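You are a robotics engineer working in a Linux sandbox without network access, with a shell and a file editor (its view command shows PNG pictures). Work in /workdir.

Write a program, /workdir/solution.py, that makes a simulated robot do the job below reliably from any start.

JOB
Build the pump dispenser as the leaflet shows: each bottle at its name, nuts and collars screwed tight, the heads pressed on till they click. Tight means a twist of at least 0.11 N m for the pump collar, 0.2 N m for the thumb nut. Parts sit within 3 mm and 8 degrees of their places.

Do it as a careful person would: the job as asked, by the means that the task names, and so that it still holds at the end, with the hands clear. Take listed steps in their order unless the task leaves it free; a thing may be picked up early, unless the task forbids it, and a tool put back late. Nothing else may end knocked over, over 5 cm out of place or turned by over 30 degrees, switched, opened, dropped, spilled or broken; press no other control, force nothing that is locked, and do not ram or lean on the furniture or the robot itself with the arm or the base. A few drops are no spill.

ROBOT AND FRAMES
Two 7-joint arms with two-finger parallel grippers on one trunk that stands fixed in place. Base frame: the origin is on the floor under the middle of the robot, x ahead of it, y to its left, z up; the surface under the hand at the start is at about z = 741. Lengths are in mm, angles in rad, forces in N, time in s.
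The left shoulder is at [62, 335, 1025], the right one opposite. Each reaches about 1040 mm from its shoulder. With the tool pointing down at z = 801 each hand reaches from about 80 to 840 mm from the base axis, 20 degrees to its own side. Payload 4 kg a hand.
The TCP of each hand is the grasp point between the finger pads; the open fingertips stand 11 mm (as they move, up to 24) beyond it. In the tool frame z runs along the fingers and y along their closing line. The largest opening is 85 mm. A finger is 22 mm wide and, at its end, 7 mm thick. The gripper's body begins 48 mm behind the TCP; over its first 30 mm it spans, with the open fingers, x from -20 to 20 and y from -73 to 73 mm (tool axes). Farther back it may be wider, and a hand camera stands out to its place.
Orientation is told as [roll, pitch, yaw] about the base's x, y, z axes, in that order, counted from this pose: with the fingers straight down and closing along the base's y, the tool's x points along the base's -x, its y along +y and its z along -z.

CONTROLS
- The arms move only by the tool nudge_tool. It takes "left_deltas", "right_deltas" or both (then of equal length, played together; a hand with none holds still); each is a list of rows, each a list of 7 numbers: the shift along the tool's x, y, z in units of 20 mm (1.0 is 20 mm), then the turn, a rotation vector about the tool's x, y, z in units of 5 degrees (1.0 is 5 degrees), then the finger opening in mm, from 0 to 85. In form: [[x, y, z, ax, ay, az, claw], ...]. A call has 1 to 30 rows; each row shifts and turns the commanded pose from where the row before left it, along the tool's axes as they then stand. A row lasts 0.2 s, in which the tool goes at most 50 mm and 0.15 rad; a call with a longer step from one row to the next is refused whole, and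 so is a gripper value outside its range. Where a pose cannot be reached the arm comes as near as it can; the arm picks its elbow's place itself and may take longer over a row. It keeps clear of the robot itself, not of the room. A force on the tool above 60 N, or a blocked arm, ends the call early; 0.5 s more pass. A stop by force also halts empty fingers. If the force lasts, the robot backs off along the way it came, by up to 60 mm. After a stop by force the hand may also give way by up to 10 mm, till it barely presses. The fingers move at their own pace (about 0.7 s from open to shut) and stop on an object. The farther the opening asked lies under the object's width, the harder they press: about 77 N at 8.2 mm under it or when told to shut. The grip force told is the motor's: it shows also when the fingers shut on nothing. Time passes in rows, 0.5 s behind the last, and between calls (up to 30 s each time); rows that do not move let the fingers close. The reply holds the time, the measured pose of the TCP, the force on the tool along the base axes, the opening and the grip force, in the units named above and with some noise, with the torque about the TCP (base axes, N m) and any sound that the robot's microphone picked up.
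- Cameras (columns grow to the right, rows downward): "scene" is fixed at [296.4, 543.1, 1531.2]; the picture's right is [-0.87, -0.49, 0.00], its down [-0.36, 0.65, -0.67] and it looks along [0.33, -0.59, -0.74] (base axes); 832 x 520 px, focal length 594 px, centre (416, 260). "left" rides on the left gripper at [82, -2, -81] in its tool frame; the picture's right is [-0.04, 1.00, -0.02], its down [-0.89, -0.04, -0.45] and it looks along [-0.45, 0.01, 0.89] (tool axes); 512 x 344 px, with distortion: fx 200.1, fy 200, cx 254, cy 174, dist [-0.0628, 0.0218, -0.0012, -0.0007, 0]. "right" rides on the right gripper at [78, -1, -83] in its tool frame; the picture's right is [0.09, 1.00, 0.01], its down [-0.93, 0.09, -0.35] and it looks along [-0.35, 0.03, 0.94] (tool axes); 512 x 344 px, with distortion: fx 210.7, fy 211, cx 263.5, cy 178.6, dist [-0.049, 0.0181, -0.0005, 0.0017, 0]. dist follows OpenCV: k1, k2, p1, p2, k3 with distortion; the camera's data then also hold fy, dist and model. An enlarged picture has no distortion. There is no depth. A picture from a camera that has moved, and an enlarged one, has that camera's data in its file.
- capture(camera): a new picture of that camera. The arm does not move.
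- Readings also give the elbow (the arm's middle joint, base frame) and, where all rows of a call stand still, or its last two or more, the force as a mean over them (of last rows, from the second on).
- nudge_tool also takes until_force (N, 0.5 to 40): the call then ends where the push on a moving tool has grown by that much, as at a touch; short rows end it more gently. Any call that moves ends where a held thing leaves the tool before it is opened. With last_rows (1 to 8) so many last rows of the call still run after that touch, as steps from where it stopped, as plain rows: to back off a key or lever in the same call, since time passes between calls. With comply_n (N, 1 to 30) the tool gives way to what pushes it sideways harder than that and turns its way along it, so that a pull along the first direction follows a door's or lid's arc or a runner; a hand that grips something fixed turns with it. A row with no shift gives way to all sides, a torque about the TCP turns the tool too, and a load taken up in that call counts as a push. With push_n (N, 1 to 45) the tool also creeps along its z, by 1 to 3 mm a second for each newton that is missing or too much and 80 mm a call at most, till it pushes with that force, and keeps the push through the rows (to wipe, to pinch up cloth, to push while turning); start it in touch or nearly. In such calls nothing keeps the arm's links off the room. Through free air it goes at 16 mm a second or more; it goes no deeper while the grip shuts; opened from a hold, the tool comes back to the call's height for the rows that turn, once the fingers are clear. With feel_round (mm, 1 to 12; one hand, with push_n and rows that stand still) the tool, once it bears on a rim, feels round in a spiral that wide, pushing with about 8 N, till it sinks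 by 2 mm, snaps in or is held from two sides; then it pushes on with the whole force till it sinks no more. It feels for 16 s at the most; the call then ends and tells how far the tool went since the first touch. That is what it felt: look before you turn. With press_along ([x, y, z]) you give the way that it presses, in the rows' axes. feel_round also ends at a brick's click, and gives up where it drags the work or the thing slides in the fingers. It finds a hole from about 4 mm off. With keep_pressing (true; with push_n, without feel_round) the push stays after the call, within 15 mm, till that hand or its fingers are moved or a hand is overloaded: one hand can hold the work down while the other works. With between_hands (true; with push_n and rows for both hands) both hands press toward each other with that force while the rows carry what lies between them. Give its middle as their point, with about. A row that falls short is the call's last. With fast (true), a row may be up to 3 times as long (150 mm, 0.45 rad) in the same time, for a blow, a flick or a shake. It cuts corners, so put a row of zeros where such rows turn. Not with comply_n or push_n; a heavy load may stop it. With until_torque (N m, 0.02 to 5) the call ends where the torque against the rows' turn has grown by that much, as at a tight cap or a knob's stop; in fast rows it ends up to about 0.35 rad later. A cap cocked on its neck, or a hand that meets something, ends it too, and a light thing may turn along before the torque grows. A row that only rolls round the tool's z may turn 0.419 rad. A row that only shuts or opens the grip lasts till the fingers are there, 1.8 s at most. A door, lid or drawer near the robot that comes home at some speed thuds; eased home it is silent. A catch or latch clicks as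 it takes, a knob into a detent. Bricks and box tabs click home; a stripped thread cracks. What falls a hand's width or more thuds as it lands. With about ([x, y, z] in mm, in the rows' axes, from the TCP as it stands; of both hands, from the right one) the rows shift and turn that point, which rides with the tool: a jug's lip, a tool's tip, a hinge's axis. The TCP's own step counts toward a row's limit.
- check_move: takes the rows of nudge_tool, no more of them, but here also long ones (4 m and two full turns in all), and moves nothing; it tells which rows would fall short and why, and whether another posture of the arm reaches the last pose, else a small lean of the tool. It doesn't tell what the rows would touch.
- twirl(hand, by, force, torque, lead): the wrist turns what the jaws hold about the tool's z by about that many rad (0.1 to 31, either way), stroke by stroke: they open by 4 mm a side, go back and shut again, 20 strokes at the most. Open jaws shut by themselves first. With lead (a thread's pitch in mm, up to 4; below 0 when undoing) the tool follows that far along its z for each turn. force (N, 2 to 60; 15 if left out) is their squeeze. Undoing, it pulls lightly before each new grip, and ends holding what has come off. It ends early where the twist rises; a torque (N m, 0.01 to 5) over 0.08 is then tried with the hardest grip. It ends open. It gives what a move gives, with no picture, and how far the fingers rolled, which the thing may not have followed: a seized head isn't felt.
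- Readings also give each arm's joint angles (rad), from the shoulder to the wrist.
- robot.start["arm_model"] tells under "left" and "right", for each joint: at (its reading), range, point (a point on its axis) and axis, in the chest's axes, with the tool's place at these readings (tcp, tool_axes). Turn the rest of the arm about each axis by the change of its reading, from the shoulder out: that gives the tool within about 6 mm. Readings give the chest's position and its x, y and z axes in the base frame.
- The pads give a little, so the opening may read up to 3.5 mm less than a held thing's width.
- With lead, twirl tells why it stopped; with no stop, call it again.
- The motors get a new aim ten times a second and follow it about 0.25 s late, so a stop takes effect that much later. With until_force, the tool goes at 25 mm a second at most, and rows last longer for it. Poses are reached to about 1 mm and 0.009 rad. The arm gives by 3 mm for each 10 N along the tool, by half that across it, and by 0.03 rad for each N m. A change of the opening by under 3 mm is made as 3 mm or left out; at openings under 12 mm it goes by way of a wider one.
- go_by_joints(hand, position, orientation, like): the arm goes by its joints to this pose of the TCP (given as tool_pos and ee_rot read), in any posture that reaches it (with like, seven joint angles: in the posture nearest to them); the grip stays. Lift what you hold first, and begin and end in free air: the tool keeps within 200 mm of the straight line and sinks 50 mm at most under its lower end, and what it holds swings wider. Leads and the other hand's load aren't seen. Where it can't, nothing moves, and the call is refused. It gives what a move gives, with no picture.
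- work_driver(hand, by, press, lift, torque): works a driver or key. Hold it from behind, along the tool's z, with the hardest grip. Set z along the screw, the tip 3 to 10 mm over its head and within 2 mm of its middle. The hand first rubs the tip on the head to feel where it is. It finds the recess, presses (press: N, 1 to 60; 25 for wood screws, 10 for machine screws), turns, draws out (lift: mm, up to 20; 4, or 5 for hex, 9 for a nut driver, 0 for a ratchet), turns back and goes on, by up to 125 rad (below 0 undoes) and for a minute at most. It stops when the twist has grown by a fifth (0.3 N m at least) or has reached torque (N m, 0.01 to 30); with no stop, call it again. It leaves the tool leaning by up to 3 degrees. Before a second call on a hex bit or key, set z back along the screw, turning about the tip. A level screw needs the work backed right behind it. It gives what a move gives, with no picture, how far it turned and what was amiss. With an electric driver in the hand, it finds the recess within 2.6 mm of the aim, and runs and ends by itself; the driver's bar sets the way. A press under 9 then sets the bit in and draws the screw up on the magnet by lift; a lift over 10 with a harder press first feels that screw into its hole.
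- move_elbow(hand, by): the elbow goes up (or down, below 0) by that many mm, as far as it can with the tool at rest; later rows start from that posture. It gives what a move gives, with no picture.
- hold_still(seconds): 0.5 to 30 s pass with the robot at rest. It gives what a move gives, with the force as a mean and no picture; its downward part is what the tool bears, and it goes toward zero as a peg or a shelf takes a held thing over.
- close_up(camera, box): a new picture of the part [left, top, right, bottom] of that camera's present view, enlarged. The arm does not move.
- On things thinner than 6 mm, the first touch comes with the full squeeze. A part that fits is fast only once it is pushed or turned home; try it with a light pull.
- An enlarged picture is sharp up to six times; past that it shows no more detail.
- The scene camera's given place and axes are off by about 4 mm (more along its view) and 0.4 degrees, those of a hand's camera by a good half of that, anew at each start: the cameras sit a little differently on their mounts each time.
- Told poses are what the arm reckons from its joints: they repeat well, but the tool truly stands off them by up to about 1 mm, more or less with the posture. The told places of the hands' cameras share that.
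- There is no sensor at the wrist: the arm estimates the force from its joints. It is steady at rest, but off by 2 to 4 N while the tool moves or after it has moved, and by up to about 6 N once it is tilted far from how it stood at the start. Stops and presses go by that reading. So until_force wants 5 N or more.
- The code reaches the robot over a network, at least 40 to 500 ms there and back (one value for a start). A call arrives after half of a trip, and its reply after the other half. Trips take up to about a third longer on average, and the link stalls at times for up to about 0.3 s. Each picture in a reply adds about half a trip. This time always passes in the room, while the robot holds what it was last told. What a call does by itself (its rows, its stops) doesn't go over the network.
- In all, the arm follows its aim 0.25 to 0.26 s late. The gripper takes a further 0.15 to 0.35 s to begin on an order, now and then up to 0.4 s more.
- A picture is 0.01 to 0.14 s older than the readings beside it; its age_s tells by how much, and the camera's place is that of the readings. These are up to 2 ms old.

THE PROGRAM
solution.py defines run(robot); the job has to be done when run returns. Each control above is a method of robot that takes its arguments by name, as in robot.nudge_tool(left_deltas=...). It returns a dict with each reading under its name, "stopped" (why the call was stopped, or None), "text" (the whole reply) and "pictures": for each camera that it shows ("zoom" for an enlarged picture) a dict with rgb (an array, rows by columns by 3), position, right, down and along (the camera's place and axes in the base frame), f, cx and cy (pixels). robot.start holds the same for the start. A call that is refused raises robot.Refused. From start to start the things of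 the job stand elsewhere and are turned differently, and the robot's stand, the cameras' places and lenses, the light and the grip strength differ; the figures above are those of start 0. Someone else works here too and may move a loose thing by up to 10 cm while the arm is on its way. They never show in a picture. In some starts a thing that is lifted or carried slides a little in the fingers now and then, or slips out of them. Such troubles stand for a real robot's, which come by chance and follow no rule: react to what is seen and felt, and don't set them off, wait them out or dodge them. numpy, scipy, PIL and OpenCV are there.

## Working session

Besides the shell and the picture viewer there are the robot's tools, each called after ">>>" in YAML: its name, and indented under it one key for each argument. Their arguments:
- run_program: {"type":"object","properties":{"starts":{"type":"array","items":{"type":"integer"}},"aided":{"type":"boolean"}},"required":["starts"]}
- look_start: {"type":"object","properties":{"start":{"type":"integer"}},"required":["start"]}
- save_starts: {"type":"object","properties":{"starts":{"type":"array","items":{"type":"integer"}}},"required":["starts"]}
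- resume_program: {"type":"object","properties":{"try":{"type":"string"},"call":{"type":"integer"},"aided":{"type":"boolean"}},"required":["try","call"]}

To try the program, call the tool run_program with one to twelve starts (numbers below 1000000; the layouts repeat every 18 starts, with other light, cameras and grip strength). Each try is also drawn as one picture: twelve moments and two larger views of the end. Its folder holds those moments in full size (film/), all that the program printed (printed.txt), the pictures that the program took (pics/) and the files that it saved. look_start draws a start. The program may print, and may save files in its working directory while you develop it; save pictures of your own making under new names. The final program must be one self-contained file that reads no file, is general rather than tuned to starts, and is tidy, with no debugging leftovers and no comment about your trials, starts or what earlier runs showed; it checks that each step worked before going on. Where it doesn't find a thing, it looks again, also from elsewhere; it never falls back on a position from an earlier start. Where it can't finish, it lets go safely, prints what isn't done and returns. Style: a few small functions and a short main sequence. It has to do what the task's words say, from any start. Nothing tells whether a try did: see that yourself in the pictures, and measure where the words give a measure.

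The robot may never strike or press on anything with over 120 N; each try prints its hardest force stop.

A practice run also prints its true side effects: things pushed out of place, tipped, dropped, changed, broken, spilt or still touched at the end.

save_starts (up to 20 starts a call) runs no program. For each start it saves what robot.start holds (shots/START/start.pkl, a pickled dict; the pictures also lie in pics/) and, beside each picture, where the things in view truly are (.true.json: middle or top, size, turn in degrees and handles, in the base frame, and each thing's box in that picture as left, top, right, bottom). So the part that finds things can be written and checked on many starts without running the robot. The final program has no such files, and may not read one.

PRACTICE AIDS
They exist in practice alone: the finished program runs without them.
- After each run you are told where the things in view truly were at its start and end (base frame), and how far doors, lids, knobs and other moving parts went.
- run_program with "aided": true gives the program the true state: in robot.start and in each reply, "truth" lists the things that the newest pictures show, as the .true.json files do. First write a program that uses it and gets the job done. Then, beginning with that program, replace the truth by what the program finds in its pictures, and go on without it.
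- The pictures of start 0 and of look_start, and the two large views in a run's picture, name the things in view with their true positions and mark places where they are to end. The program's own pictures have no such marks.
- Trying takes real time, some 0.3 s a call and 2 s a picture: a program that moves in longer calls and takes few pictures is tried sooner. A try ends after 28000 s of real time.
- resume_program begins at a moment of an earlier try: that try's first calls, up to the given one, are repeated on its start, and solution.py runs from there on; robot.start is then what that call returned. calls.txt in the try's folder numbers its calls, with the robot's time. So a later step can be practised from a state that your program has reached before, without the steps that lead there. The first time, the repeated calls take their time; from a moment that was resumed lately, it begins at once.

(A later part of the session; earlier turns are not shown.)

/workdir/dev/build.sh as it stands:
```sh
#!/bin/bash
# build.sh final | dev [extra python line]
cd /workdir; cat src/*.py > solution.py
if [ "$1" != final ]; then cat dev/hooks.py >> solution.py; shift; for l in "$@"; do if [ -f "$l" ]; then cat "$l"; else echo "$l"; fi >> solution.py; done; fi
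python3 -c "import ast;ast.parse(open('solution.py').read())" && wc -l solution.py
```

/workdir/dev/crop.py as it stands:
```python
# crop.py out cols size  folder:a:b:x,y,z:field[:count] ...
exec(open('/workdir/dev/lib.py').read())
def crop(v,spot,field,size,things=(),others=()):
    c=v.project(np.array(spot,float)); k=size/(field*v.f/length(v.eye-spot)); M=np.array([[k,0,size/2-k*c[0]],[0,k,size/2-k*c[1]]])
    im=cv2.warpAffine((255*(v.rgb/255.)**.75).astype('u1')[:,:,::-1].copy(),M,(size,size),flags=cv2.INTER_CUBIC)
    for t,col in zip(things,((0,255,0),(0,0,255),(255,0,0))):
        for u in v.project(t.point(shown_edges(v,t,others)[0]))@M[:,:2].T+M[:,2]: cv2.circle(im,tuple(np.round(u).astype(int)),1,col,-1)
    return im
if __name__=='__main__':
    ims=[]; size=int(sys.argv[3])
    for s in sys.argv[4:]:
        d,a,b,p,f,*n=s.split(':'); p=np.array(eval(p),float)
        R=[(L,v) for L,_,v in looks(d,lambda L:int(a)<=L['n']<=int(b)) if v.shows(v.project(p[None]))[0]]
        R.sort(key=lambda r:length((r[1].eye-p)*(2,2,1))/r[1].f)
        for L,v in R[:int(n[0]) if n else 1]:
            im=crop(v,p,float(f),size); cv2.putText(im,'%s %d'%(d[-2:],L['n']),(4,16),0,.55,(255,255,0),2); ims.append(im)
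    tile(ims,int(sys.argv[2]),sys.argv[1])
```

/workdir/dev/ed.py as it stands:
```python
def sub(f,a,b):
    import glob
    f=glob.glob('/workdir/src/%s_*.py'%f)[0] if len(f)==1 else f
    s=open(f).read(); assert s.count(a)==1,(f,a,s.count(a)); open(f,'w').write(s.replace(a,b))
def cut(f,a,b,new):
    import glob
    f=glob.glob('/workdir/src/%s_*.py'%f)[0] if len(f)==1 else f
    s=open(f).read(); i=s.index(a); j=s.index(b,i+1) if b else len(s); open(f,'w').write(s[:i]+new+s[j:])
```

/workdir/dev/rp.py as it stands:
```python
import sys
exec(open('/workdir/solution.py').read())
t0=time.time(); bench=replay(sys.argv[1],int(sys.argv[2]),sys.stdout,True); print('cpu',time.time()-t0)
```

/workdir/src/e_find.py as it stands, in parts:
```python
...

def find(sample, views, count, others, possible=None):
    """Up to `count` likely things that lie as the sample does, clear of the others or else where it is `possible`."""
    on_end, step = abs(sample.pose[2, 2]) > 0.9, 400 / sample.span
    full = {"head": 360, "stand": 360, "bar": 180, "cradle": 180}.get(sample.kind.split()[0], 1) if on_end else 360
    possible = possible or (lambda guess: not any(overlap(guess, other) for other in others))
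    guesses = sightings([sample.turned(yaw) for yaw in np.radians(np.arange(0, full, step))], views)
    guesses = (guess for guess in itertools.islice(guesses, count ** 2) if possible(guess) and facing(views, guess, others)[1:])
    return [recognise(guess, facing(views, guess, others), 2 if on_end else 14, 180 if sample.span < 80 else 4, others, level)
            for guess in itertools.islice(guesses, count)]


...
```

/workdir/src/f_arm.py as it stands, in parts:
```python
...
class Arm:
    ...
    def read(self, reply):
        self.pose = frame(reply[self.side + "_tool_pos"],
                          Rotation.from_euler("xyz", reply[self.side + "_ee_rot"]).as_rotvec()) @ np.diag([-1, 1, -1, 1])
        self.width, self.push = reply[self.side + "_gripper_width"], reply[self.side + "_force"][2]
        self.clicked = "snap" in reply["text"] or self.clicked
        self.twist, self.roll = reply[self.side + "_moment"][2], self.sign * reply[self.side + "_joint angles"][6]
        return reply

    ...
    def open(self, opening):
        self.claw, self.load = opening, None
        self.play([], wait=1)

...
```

```bash
cd /workdir && python3 - <<'E'
exec(open('dev/ed.py').read())
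sub('e','others, possible=None):','others, possible=None, level=False):')
E
(python3 dev/l1.py /tmp/a.png "030_start5:674:729:pump 1" "030_start5:140:158:bottle 2" "030_start5:488:543:head 3" > /tmp/o1 2>&1 & python3 dev/l1.py /tmp/b.png "030_start7:590:643:pump 3" "030_start7:120:138:bottle 2" "030_start5:276:294:bar 1" > /tmp/o2 2>&1; wait); cat /tmp/o1 /tmp/o2 | tail -40;  dev/build.sh dev; (python3 dev/rp.py 027_start2 40 > /tmp/o1 2>&1 & python3 dev/rp.py 030_start5 40 > /tmp/o2 2>&1; wait); grep -h -A20 "find bar" /tmp/o1 /tmp/o2 | cut -c1-250
```

```text
== 030_start5:674:729:pump 1 18
stand moved [0.1 1.1 0. ] cradle 1.00 {'head 3', 'pump 1', 'bottle 3'} 7s
pump [656. -32. 832.] l0 h0 0.13 | pump [ 673. -145.  832.] l0 h0 0.13 | pump [666. -87. 832.] l0 h0 0.13 | pump [856. 585. 740.] l76 h-9 0.28 | 35s
== 030_start5:140:158:bottle 2 9
stand moved [ 0.8 -0.7  0. ] cradle 0.00 {'bottle 2'} 9s
bottle [726. -74. 761.] l91 h-80 0.69 | bottle [722. -49. 760.] l92 h99 0.49 | bottle [729. -72. 760.] l88 h-83 0.37 | bottle [728. -52. 749.] l91 h99 0.34 | 56s
== 030_start5:488:543:head 3 18
stand moved [0.1 0.8 0. ] cradle 1.00 {'nut 2', 'head 3', 'bottle 3'} 6s
head [ 557. -515.  739.] l0 h0 0.49 | head [ 557. -513.  739.] l180 h62 0.47 | head [ 627. -441.  739.] l0 h0 0.43 | head [ 628. -438.  739.] l180 h-25 0.41 | 48s
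== 030_start7:590:643:pump 3 18
stand moved [0.9 0.8 0. ] cradle 1.00 {'pump 1', 'pump 2', 'pump 3', 'collar 2'} 6s
pump [ 601. -184.  746.] l88 h132 0.58 | pump [ 594. -194.  744.] l85 h165 0.55 | pump [ 677. -170.  757.] l90 h-168 0.50 | pump [ 947. -333.  873.] l82 h92 0.36 | 39s
== 030_start7:120:138:bottle 2 9
stand moved [-0.  -0.2  0. ] cradle 1.00 {'bottle 2', 'nut 1'} 9s
bottle [630. 130. 767.] l91 h161 0.68 | bottle [630. 130. 767.] l91 h161 0.68 | bottle [630. 130. 767.] l91 h161 0.67 | bottle [653. 122. 768.] l89 h-19 0.57 | 56s
== 030_start5:276:294:bar 1 9
stand moved [ 0.  -0.3  0. ] cradle 1.00 {'bar 1', 'bottle 3'} 9s
bar [551.  14. 742.] l18 h-2 0.72 | bar [551.  14. 742.] l18 h-2 0.72 | bar [549. -46. 741.] l18 h-1 0.51 | bar [554.  74. 742.] l18 h-1 0.45 | 51s
1673 solution.py
  38   79.2    find bar@[571.6 135.4 746.9] y39.5 l5.5 0.88 | bar@[522.2  94.6 744.3] y39.6 l5.4 0.70 | bar@[621.1 176.2 749.5] y39.5 l5.2 0.60 | bar@[550.7 118.1 746. ] y39.6 l4.5 0.46 |
  38   79.2    find pump top@[ 725.9 -436.3  750.9] y-147.6 l0.0 0.56 | pump top@[ 712.9 -386.6  750.9] y49.0 l0.0 0.49 | pump top@[ 700.2 -337.2  750.9] y-16.5 l0.0 0.48 | pump top@[766.5 176.2 750.9] y-81.9 l0.0 0.23 |
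  38   79.2    find bottle@[754.5 307.9 738.1] y-92.5 l0.0 0.76 | bottle@[769.2 175.4 738.1] y97.8 l0.0 0.65 | bottle@[750.7 106.2 738.1] y91.7 l0.0 0.61 | bottle@[ 618.  -332.4  738.1] y11.0 l0.0 0.15 |
  38   79.2    find nut@[719.1 166.8 738.1] y0.0 l0.0 0.83 | nut@[ 539.  -334.8  738.1] y0.0 l0.0 0.77 | nut@[ 640.6 -474.   738.1] y0.0 l0.0 0.36 | nut@[ 575.5 -284.1  738.1] y0.0 l0.0 0.33 |
  38   79.2    find collar@[ 619.5 -336.8  738.1] y0.0 l0.0 0.62 | collar@[ 553.5 -206.7  738.1] y0.0 l0.0 0.61 | collar@[ 643.6 -476.8  738.1] y0.0 l0.0 0.40 | collar@[ 470.  -367.9  738.1] y0.0 l0.0 0.33 |
  38   79.2    find head top@[ 468.5 -368.9  738.1] y-119.8 l0.0 0.53 | head top@[ 574.5 -277.7  738.1] y-113.4 l0.0 0.52 | head top@[694.8 101.8 738.1] y-54.1 l0.0 0.48 | head top@[558.6  48.8 738.1] y67.7 l0.0 0.28 |
  38   79.2 DRAW_STAND_NEAR
tape: upto
cpu 38.22509956359863
--
  38   76.3    find bar@[542.1 101.9 744.3] y85.5 l4.1 0.55 | bar@[537.9  38.8 745.6] y85.4 l1.4 0.46 | bar@[547.8 165.4 745.2] y85.6 l1.6 0.43 | bar@[544.7 125.9 745.9] y85.4 l5.6 0.41 |
  38   76.3    find pump top@[ 763.5 -330.2  743.5] y69.1 l0.0 0.57 | pump top@[ 746.  -375.3  743.5] y95.1 l0.0 0.56 | pump top@[ 728.7 -421.1  743.5] y172.9 l0.0 0.51 | pump top@[335.5 -22.4 743.5] y-121.0 l0.0 0.22 |
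  38   76.3    find bottle@[898.4 199.7 731.3] y-147.4 l0.0 0.59 | bottle@[837.   41.8 731.3] y80.0 l0.0 0.57 | bottle@[807.6 138.1 731.3] y-68.8 l0.0 0.51 | bottle@[ 668.9 -397.7  731.3] y137.6 l0.0 0.17 |
  38   76.3    find nut@[684.5 247.8 731.3] y0.0 l0.0 0.81 | nut@[ 654.2 -393.   731.3] y0.0 l0.0 0.72 | nut@[ 621.9 -432.4  731.3] y0.0 l0.0 0.37 | nut@[ 654.1 -297.4  731.3] y0.0 l0.0 0.35 |
  38   76.3    find collar@[ 657.6 -298.7  731.3] y0.0 l0.0 0.73 | collar@[678.6 122.9 731.3] y0.0 l0.0 0.69 | collar@[ 517.7 -398.   731.3] y0.0 l0.0 0.68 | collar@[ 576.4 -276.6  731.3] y0.0 l0.0 0.32 |
  38   76.3    find head top@[ 529.2 -217.3  731.3] y-66.2 l0.0 0.58 | head top@[ 576.  -277.   731.3] y-92.3 l0.0 0.58 | head top@[ 620.1 -433.4  731.3] y51.6 l0.0 0.53 | head top@[ 742.3 -418.   731.3] y177.4 l0.0 0.23 |
  38   76.3 DRAW_STAND_NEAR
tape: upto
cpu 36.016366958618164
```

```bash
cd /workdir && dev/build.sh dev dev/x_drop.py "DROP={'pump','collar','head'}"
```

```text
1713 solution.py
```

>>> run_program:
  starts: [6,9]
  aided: true

```text
start 6: the program ran to its end; ended at 2983 s after 1320 calls; force stops 0; side effects: none; picture: runs/032_start6/film.png
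truly, at the start (base frame, mm): dispenser stand middle [722.0, -103.0, 801.0], turned -110.0 degrees; shampoo refill bottle middle [749.0, 102.0, 796.0], turned -75.0 degrees; dip tube pump middle [790.0, -297.0, 812.0], turned 160.0 degrees; conditioner refill bottle middle [786.0, 256.0, 796.0], turned 88.0 degrees; dip tube pump middle [773.0, -345.0, 812.0], turned 175.0 degrees; body wash refill bottle middle [862.0, 273.0, 796.0], turned 93.0 degrees; dip tube pump middle [757.0, -394.0, 812.0], turned 152.0 degrees; locking bar middle [607.0, 153.0, 748.0], turned 88.0 degrees; pump collar middle [691.0, 108.0, 743.0], turned -91.0 degrees; pump head middle [527.0, -233.0, 741.0], turned -98.0 degrees; pump collar middle [712.0, -293.0, 743.0], turned -113.0 degrees; pump head middle [586.0, -309.0, 741.0], turned -79.0 degrees; pump collar middle [647.0, -458.0, 743.0], turned -127.0 degrees; pump head middle [726.0, 271.0, 741.0], turned 51.0 degrees; thumb nut middle [572.0, -166.0, 740.0], turned -89.0 degrees; thumb nut middle [500.0, -408.0, 740.0], turned -108.0 degrees
truly, at the end (base frame, mm): dispenser stand middle [665.0, -64.0, 801.0], turned -86.0 degrees; shampoo refill bottle middle [661.0, 0.0, 811.0], turned -86.0 degrees; dip tube pump middle [661.0, -1.0, 838.0], turned -145.0 degrees; conditioner refill bottle middle [666.0, -63.0, 811.0], turned 94.0 degrees; dip tube pump middle [666.0, -62.0, 838.0], turned 140.0 degrees; body wash refill bottle middle [670.0, -129.0, 811.0], turned 94.0 degrees; locking bar middle [666.0, -64.0, 854.0], turned 94.0 degrees; pump collar middle [661.0, 0.0, 878.0], turned -143.0 degrees; pump head middle [657.0, -129.0, 905.0], turned -87.0 degrees; pump collar middle [666.0, -63.0, 878.0], turned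 -99.0 degrees; pump head middle [694.0, -210.0, 746.0], turned 143.0 degrees; pump collar middle [670.0, -129.0, 878.0], turned -86.0 degrees; pump head middle [512.0, -37.0, 741.0], turned -35.0 degrees; thumb nut middle [657.0, 60.0, 872.0], turned -52.0 degrees; thumb nut middle [674.0, -188.0, 872.0], turned -74.0 degrees

start 9: the program ran to its end; ended at 1264 s after 518 calls; force stops 0; side effects: none; picture: runs/032_start9/film.png
truly, at the start (base frame, mm): dispenser stand middle [677.0, -51.0, 815.0], turned -99.0 degrees; shampoo refill bottle middle [628.0, 172.0, 810.0], turned -101.0 degrees; dip tube pump middle [712.0, -325.0, 825.0], turned 94.0 degrees; conditioner refill bottle middle [677.0, 253.0, 810.0], turned -118.0 degrees; dip tube pump middle [718.0, -374.0, 825.0], turned 33.0 degrees; body wash refill bottle middle [753.0, 153.0, 810.0], turned -112.0 degrees; dip tube pump middle [724.0, -424.0, 825.0], turned 45.0 degrees; locking bar middle [522.0, 126.0, 763.0], turned -88.0 degrees; pump collar middle [779.0, 76.0, 759.0], turned -112.0 degrees; pump head middle [591.0, -244.0, 756.0], turned -110.0 degrees; pump collar middle [678.0, 160.0, 759.0], turned -80.0 degrees; pump head middle [486.0, -249.0, 756.0], turned -78.0 degrees; pump collar middle [605.0, -390.0, 759.0], turned -98.0 degrees; pump head middle [670.0, -240.0, 756.0], turned 109.0 degrees; thumb nut middle [749.0, -203.0, 755.0], turned -90.0 degrees; thumb nut middle [570.0, -201.0, 755.0], turned -79.0 degrees
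truly, at the end (base frame, mm): dispenser stand middle [667.0, -44.0, 815.0], turned -89.0 degrees; shampoo refill bottle middle [666.0, 18.0, 824.0], turned -89.0 degrees; dip tube pump middle [797.0, 85.0, 756.0], turned 56.0 degrees; conditioner refill bottle middle [666.0, -45.0, 824.0], turned -89.0 degrees; dip tube pump middle [757.0, -151.0, 756.0], turned 26.0 degrees; body wash refill bottle middle [668.0, -106.0, 824.0], turned -89.0 degrees; dip tube pump middle [775.0, -264.0, 756.0], turned -24.0 degrees; locking bar middle [668.0, -44.0, 865.0], turned -89.0 degrees; pump collar middle [774.0, 76.0, 759.0], turned -108.0 degrees; pump head middle [591.0, -244.0, 756.0], turned -110.0 degrees; pump collar middle [678.0, 160.0, 759.0], turned -80.0 degrees; pump head middle [486.0, -249.0, 756.0], turned -78.0 degrees; pump collar middle [605.0, -390.0, 759.0], turned -98.0 degrees; pump head middle [670.0, -240.0, 756.0], turned 109.0 degrees; thumb nut middle [669.0, -164.0, 882.0], turned -96.0 degrees; thumb nut middle [665.0, 76.0, 882.0], turned -56.0 degrees
```

```bash
cd /workdir && cat > dev/sum.sh <<'E'
#!/bin/bash
# sum.sh folder [from-call] [to-call]
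awk -v a=${2:-0} -v b=${3:-99999} '$1+0>=a && $1+0<=b || $1+0==0' /workdir/runs/$1/log.txt | grep -E "DROP|TRUTH|Trouble|DONE|GAVE|suspects|PICK|SET_|END|Error|RAKE|REFUSED| ! " | grep -v "on purpose" | sed -E 's/  */ /g; s/^ ?([0-9]+) [0-9.]+/\1/; s/([0-9]{2})\.[0-9]/\1/g; s/(refill|dip tube) //; s/(\|[^|]*)\|.*/\1/' | cut -c1-150
E
chmod +x dev/sum.sh; dev/sum.sh 032_start9 150
```

```text
155 DONE nut 1
155 PICK_UP nut 2 right side15 tilt0
159 ! nudge_tool None ['right hand out of reach, approached as far as the arm can: row 3 (row 3: joint 1 at its end (1 is at the shoul']
166 ! nudge_tool None ['right hand out of reach, approached as far as the arm can: row 3 (row 3: joint 1 at its end (1 is at the shoul']
174 DONE nut 2
174 PICK_UP pump 1 right side-75 tilt15
184 DROP 0.22 pump@[ 712 -324 922] y76 l0.0
185 ! nudge_tool None ['heard: thud']
227 suspects 39s pump@[ 712 -326 759] y76 l0.0 0.65 | pump@[557 21 753. ] y1.3 l89 0.24 
234 suspects 14s pump@[ 712 -326 759] y76 l0.0 0.75 | pump@[ 803 -368 763] y-24 l78 0.27 
234 PICK_UP pump 1 right side-75 tilt15
244 ! nudge_tool None ['right hand out of reach, approached as far as the arm can: row 12 (row 12: joint 1 at its end (1 is at the sho']
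248 ! nudge_tool None ['right hand out of reach, approached as far as the arm can: row 1 (row 1: joint 1 at its end (1 is at the shoul']
249 ! nudge_tool None ['right hand out of reach, approached as far as the arm can: row 1 (row 1: joint 1 at its end (1 is at the shoul']
250 ! nudge_tool None ['right hand out of reach, approached as far as the arm can: row 1 (row 1: joint 1 at its end (1 is at the shoul']
251 ! nudge_tool None ['right hand out of reach, approached as far as the arm can: row 3 (row 3: joint 1 at its end (1 is at the shoul']
252 ! nudge_tool None ['right hand out of reach, approached as far as the arm can: row 3 (row 3: joint 1 at its end (1 is at the shoul']
263 ! nudge_tool None ['right hand out of reach, approached as far as the arm can: row 2 (row 2: joint 1 at its end (1 is at the shoul']
264 ! nudge_tool None ['right hand out of reach, approached as far as the arm can: row 1 (row 1: joint 1 at its end (1 is at the shoul']
268 ! nudge_tool None ['right hand out of reach, approached as far as the arm can: row 1 (row 1: joint 1 at its end (1 is at the shoul']
269 ! nudge_tool None ['right hand out of reach, approached as far as the arm can: row 1 (row 1: joint 1 at its end (1 is at the shoul']
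270 ! nudge_tool None ['right hand out of reach, approached as far as the arm can: row 1 (row 1: joint 1 at its end (1 is at the shoul']
271 ! nudge_tool None ['right hand out of reach, approached as far as the arm can: row 2 (row 2: joint 1 at its end (1 is at the shoul']
274 ! nudge_tool None ['right hand out of reach, approached as far as the arm can: row 2 (row 2: joint 1 at its end (1 is at the shoul']
276 ! nudge_tool None ['right hand out of reach, approached as far as the arm can: row 1 (row 1: joint 1 at its end (1 is at the shoul']
277 ! nudge_tool None ['right hand out of reach, approached as far as the arm can: row 1 (row 1: joint 1 at its end (1 is at the shoul']
281 ! nudge_tool None ['right hand out of reach, approached as far as the arm can: row 1 (row 1: joint 1 at its end (1 is at the shoul']
282 ! nudge_tool None ['right hand out of reach, approached as far as the arm can: row 1 (row 1: joint 1 at its end (1 is at the shoul']
283 ! nudge_tool None ['right hand out of reach, approached as far as the arm can: row 2 (row 2: joint 1 at its end (1 is at the shoul']
287 ! nudge_tool None ['right hand out of reach, approached as far as the arm can: row 2 (row 2: joint 1 at its end (1 is at the shoul']
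289 ! nudge_tool None ['right hand out of reach, approached as far as the arm can: row 2 (row 2: joint 1 at its end (1 is at the shoul']
289 Trouble the pump 1 does not go into its place
289 SET_DOWN right
290 ! nudge_tool None ['right hand out of reach, approached as far as the arm can: row 1 (row 1: joint 1 at its end (1 is at the shoul']
294 PICK_UP pump 1 right side-75 tilt15
296 TRUTH pump [797, 85, 756] yaw 56 tilt 85
296 Trouble the pump 1 is not where it was
335 suspects 34s pump@[797 85 755] y-83 l86 0.64 | pump@[797 85 755] y-83 l85 0.63 
342 suspects 19s pump@[797 86 755] y-83 l83 0.69 | pump@[797 85 756. ] y-83 l84 0.63 
342 PICK_UP pump 1 right side-165 tilt-60
344 ! nudge_tool None ['right hand out of reach, approached as far as the arm can: row 26 (row 26: joint 1 at its end (1 is at the sho']
347 ! nudge_tool None ['right hand out of reach, approached as far as the arm can: row 1 (row 1: joint 1 at its end (1 is at the shoul']
348 ! nudge_tool None ['right hand out of reach, approached as far as the arm can: row 3 (row 3: joint 1 at its end (1 is at the shoul']
348 Trouble the fingers met something on their way to the pump 1
348 GAVE UP pump 1
349 ! nudge_tool None ['right hand out of reach, approached as far as the arm can: row 2 (row 2: joint 1 at its end (1 is at the shoul']
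349 PICK_UP pump 2 right side60 tilt7
350 ! nudge_tool None ['right hand out of reach, approached as far as the arm can: row 1 (row 1: joint 1 at its end (1 is at the shoul']
351 Trouble the pump 2 is not where it was
352 ! nudge_tool None ['right hand out of reach, approached as far as the arm can: row 2 (row 2: joint 1 at its end (1 is at the shoul']
390 suspects 32s pump@[ 718 -374 759] y-59 l0.0 0.71 | pump@[531 81 749] y-87 l85 0.35 
397 suspects 17s pump@[ 718 -374 759] y-59 l0.0 0.67 | pump@[ 752 -367 763. ] y96 l96 0.27 
397 PICK_UP pump 2 right side60 tilt7
408 DROP 0.46 pump@[ 686 -250 921] y-47 l0.4
409 ! nudge_tool None ['heard: thud']
416 TRUTH pump [757, -151, 756] yaw 26 tilt 85
451 suspects 32s pump@[ 757 -150 755] y-58 l85 0.67 | pump@[ 757 -150 754] y-59 l85 0.64 
457 suspects 20s pump@[724 -96 751] y121 l95 0.67 | pump@[ 757. -150 757] y-59 l83 0.67 
457 RAKE_OUT pump 2
457 Trouble no hand can get there
457 RAKE_OUT pump 2
457 Trouble no hand can get there
457 GAVE UP pump 2
457 PICK_UP pump 3 right side-60 tilt7
467 DROP 0.43 pump@[ 696 -331 921] y58 l0.4
475 TRUTH pump [775, -264, 756] yaw -24 tilt 85
510 suspects 33s pump@[ 775 -263 755] y-124 l85 0.82 | pump@[ 775 -263 755] y-124 l86 0.81 
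516 suspects 18s pump@[ 775 -263 757] y-125 l83 0.80 | pump@[ 775 -263 757] y-125 l83 0.79 
516 RAKE_OUT pump 3
516 Trouble no hand can get there
516 RAKE_OUT pump 3
516 Trouble no hand can get there
516 RAKE_OUT pump 3
516 Trouble no hand can get there
516 GAVE UP pump 3
518 END real 1206
```

```bash
cd /workdir && dev/sum.sh 032_start6 0
```

```text
38 PICK_UP bottle 1 left side-120 tilt7
48 SET_DOWN left
53 PICK_UP collar 1 left side-15 tilt0
62 SET_DOWN left
81 PICK_UP bottle 1 left side-120 tilt7
98 DONE bottle 1
98 PICK_UP bottle 2 left side75 tilt15
116 DONE bottle 2
116 PICK_UP bottle 3 left side-105 tilt22
132 DONE bottle 3
132 PICK_UP bar 1 right side0 tilt15
152 DONE bar 1
152 PICK_UP nut 1 left side-60 tilt7
171 DONE nut 1
171 PICK_UP nut 2 right side-15 tilt0
187 DONE nut 2
187 PICK_UP pump 1 right side75 tilt15
195 DROP 0.18 pump@[ 790 -296 912] y-73 l0.0
196 ! nudge_tool None ['heard: thud']
238 suspects 36s pump@[ 791. -297 744] y-73 l0.0 0.69 | pump@[ 948 -319 880. ] y100 l75 0.42 
244 suspects 17s pump@[ 791 -297 744] y-73 l0.0 0.71 | pump@[ 818 -236 752] y-89 l91 0.36 
244 PICK_UP pump 1 right side75 tilt15
265 DONE pump 1
265 PICK_UP pump 2 right side150 tilt15
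273 DROP 0.96 pump@[635 -74 887] y-131 l0.3
274 ! nudge_tool None ['heard: thud, thud']
281 TRUTH pump [586, -51, 747] yaw -121 tilt 94
316 suspects 34s pump@[586 -51 748] y143 l94 0.60 | pump@[586 -51. 748] y143 l94 0.59 
322 suspects 21s pump@[587 -52 748] y143 l94 0.66 | pump@[587 -52 748] y143 l94 0.66 
322 PICK_UP pump 2 right side0 tilt53
344 Trouble the pump 2 is not where it was
383 DONE pump 2
383 PICK_UP pump 3 right side-135 tilt15
393 DROP 0.19 pump@[ 755 -394 913] y130 l0.1
394 ! nudge_tool None ['heard: thud']
436 suspects 34s pump@[ 757 -396 744] y130 l0.0 0.79 | pump@[608 -29 735] y91 l89 0.27 
442 suspects 13s pump@[ 757. -396 744] y130 l0.0 0.65 | pump@[ 718. -418 740] y158 l84 0.23 
442 PICK_UP pump 3 right side-135 tilt15
463 DONE pump 3
463 PICK_UP collar 1 left side-15 tilt7
474 DROP 0.93 collar@[634 13. 917] y-11 l0.4
475 ! nudge_tool None ['heard: thud']
481 TRUTH pump collar [465, -169, 750] yaw -159 tilt 90
516 suspects 23s collar@[ 465 -170 748] y111 l90 0.65 | collar@[ 627 -134 738. ] y8.5 l88 0.43 
523 suspects 9s collar@[ 466 -170 750] y-68 l89 0.73 | collar@[ 466. -169 750] y111 l89 0.70 
523 PICK_UP collar 1 right side15 tilt53
532 SET_DOWN right
537 PICK_UP collar 1 left side45 tilt7
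557 DONE collar 1
557 PICK_UP collar 2 right side-15 tilt15
568 DROP 0.88 collar@[634 -73 917] y33 l0.1
569 ! nudge_tool None ['heard: thud']
576 TRUTH pump collar [516, -72, 750] yaw -30 tilt 90
611 suspects 24s collar@[630 -32 731] y4.6 l82 0.46 | collar@[ 627 -135 738] y6.6 l90 0.46 
617 suspects 12s collar@[651 -76 791] y4.5 l87 0.41 | collar@[ 634 -110 759] y3.7 l86 0.25 
624 suspects 8s collar@[517 -72 749] y-120 l90 0.68 | collar@[516 -72 750. ] y-120 l89 0.64 
624 PICK_UP collar 2 left side0 tilt53
633 SET_DOWN left
638 PICK_UP collar 2 right side150 tilt0
664 DONE collar 2
664 PICK_UP collar 3 right side-15 tilt0
672 DROP 0.19 collar@[ 648 -459 885] y0.1 l0.1
673 ! nudge_tool None ['heard: thud']
715 suspects 24s collar@[ 648 -460 731] y0.0 l0.0 0.76 | collar@[ 648 -460 731] y0.0 l0.0 0.76 
721 suspects 9s collar@[ 648 -459 732] y-2.6 l0.3 0.78 | collar@[ 648 -459 732] y-1.9 l0.3 0.78 
721 PICK_UP collar 3 right side-15 tilt0
740 DONE collar 3
740 PICK_UP head 1 left side45 tilt7
750 DROP 1.00 head@[639 20 917] y-86 l0.2
757 TRUTH pump head [516, -35, 741] yaw -6.0 tilt 180
792 suspects 47s head@[514 -49 731] y171 l0.0 0.52 | head@[515. -49. 740] y-15 l180 0.54 
798 suspects 28s head@[514 -50 732] y168 l8.8 0.58 | head@[515 -49 740] y-7.6 l180 0.62 
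798 PICK_UP head 1 left side45 tilt7
813 ! nudge_tool None ['left hand out of reach, approached as far as the arm can: row 5 (row 5: joint 4 at its end (1 is at the should']
814 ! nudge_tool None ['left hand out of reach, approached as far as the arm can: row 1 (row 1: joint 4 at its end (1 is at the should']
815 ! nudge_tool None ['left hand out of reach, approached as far as the arm can: row 1 (row 1: joint 4 at its end (1 is at the should']
816 ! nudge_tool None ['left hand out of reach, approached as far as the arm can: row 3 (row 3: joint 4 at its end (1 is at the should']
828 ! nudge_tool None ['left hand out of reach, approached as far as the arm can: row 1 (row 1: joint 4 at its end (1 is at the should']
828 Trouble no hand can get there
829 SET_DOWN left
834 PICK_UP head 1 left side105 tilt7
908 Trouble the head 1 does not go into its place
909 SET_DOWN left
914 PICK_UP head 1 left side60 tilt7
988 Trouble the head 1 does not go into its place
988 GAVE UP head 1
989 SET_DOWN left
994 PICK_UP head 2 right side105 tilt0
1005 DROP 0.43 head@[ 540 -235 918] y-97 l0.1
1006 ! nudge_tool None ['heard: thud']
1013 TRUTH pump head [628, -263, 741] yaw -127 tilt 180
1048 suspects 55s head@[ 617 -255 740] y-126 l180 0.60 | head@[ 617 -254 731] y51 l0.0 0.54 
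1054 suspects 37s head@[ 617 -253 733] y49 l10 0.61 | head@[ 636 -162 730] y-175 l95 0.63 
1054 PICK_UP head 2 right side60 tilt-7
1069 ! nudge_tool None ['right hand out of reach, approached as far as the arm can: row 5 (row 5: joint 4 at its end (1 is at the shoul']
1070 ! nudge_tool None ['right hand out of reach, approached as far as the arm can: row 1 (row 1: joint 4 at its end (1 is at the shoul']
1071 ! nudge_tool None ['right hand out of reach, approached as far as the arm can: row 1 (row 1: joint 4 at its end (1 is at the shoul']
1072 ! nudge_tool None ['right hand out of reach, approached as far as the arm can: row 4 (row 4: joint 4 at its end (1 is at the shoul']
1082 ! nudge_tool None ['right hand out of reach, approached as far as the arm can: row 1 (row 1: joint 4 at its end (1 is at the shoul']
1082 Trouble no hand can get there
1083 SET_DOWN right
1089 PICK_UP head 2 right side45 tilt0
1163 Trouble the head 2 does not go into its place
1164 SET_DOWN right
1170 RAKE_OUT head 2
1173 Trouble the head 2 lay where no hand could take it
1173 GAVE UP head 2
1174 PICK_UP head 3 right side90 tilt0
1176 TRUTH pump head [583, -234, 741] yaw -136 tilt 180
1184 DROP 0.51 head@[ 604 -277 917] y-80 l0.2
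1192 TRUTH pump head [694, -210, 746] yaw 143 tilt 12
1227 suspects 67s head@[ 574 -224 740] y-136 l180 0.63 | head@[ 574 -224 731] y44 l0.0 0.54 
1233 suspects 36s head@[ 574 -224 739] y-138 l169 0.67 | head@[ 574 -224 731] y42 l0.0 0.52 
1233 suspects 69s head@[564 52 742] y-107 l91 0.42 | head@[ 633 -126. 738] y-174 l106 0.36 
1240 suspects 49s head@[572 50 732] y-104 l86 0.58 | head@[563 52 737] y-105 l87 0.51 
1240 PICK_UP head 3 right side120 tilt-172
1245 Trouble the fingers met something on their way to the head 3
1246 PICK_UP head 3 right side-60 tilt165
1256 SET_DOWN right
1262 PICK_UP head 3 left side165 tilt-128
1272 SET_DOWN left
1277 PICK_UP head 3 right side-15 tilt45
1288 SET_DOWN right
1294 PICK_UP head 3 right side105 tilt0
1312 ! nudge_tool None ['heard: snap']
1318 DONE head 3
1320 END real 3154
```

```bash
cd /workdir && wc -l src/*.py && cat dev/build.sh
```

```text
   71 src/a_geometry.py
  254 src/b_shapes.py
  118 src/c_views.py
   80 src/d_fit.py
  171 src/e_find.py
  155 src/f_arm.py
  223 src/g_plan.py
  192 src/h_look.py
  253 src/i_steps.py
 1517 total
#!/bin/bash
# build.sh final | dev [extra python line]
cd /workdir; cat src/*.py > solution.py
if [ "$1" != final ]; then cat dev/hooks.py >> solution.py; shift; for l in "$@"; do if [ -f "$l" ]; then cat "$l"; else echo "$l"; fi >> solution.py; done; fi
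python3 -c "import ast;ast.parse(open('solution.py').read())" && wc -l solution.py
```

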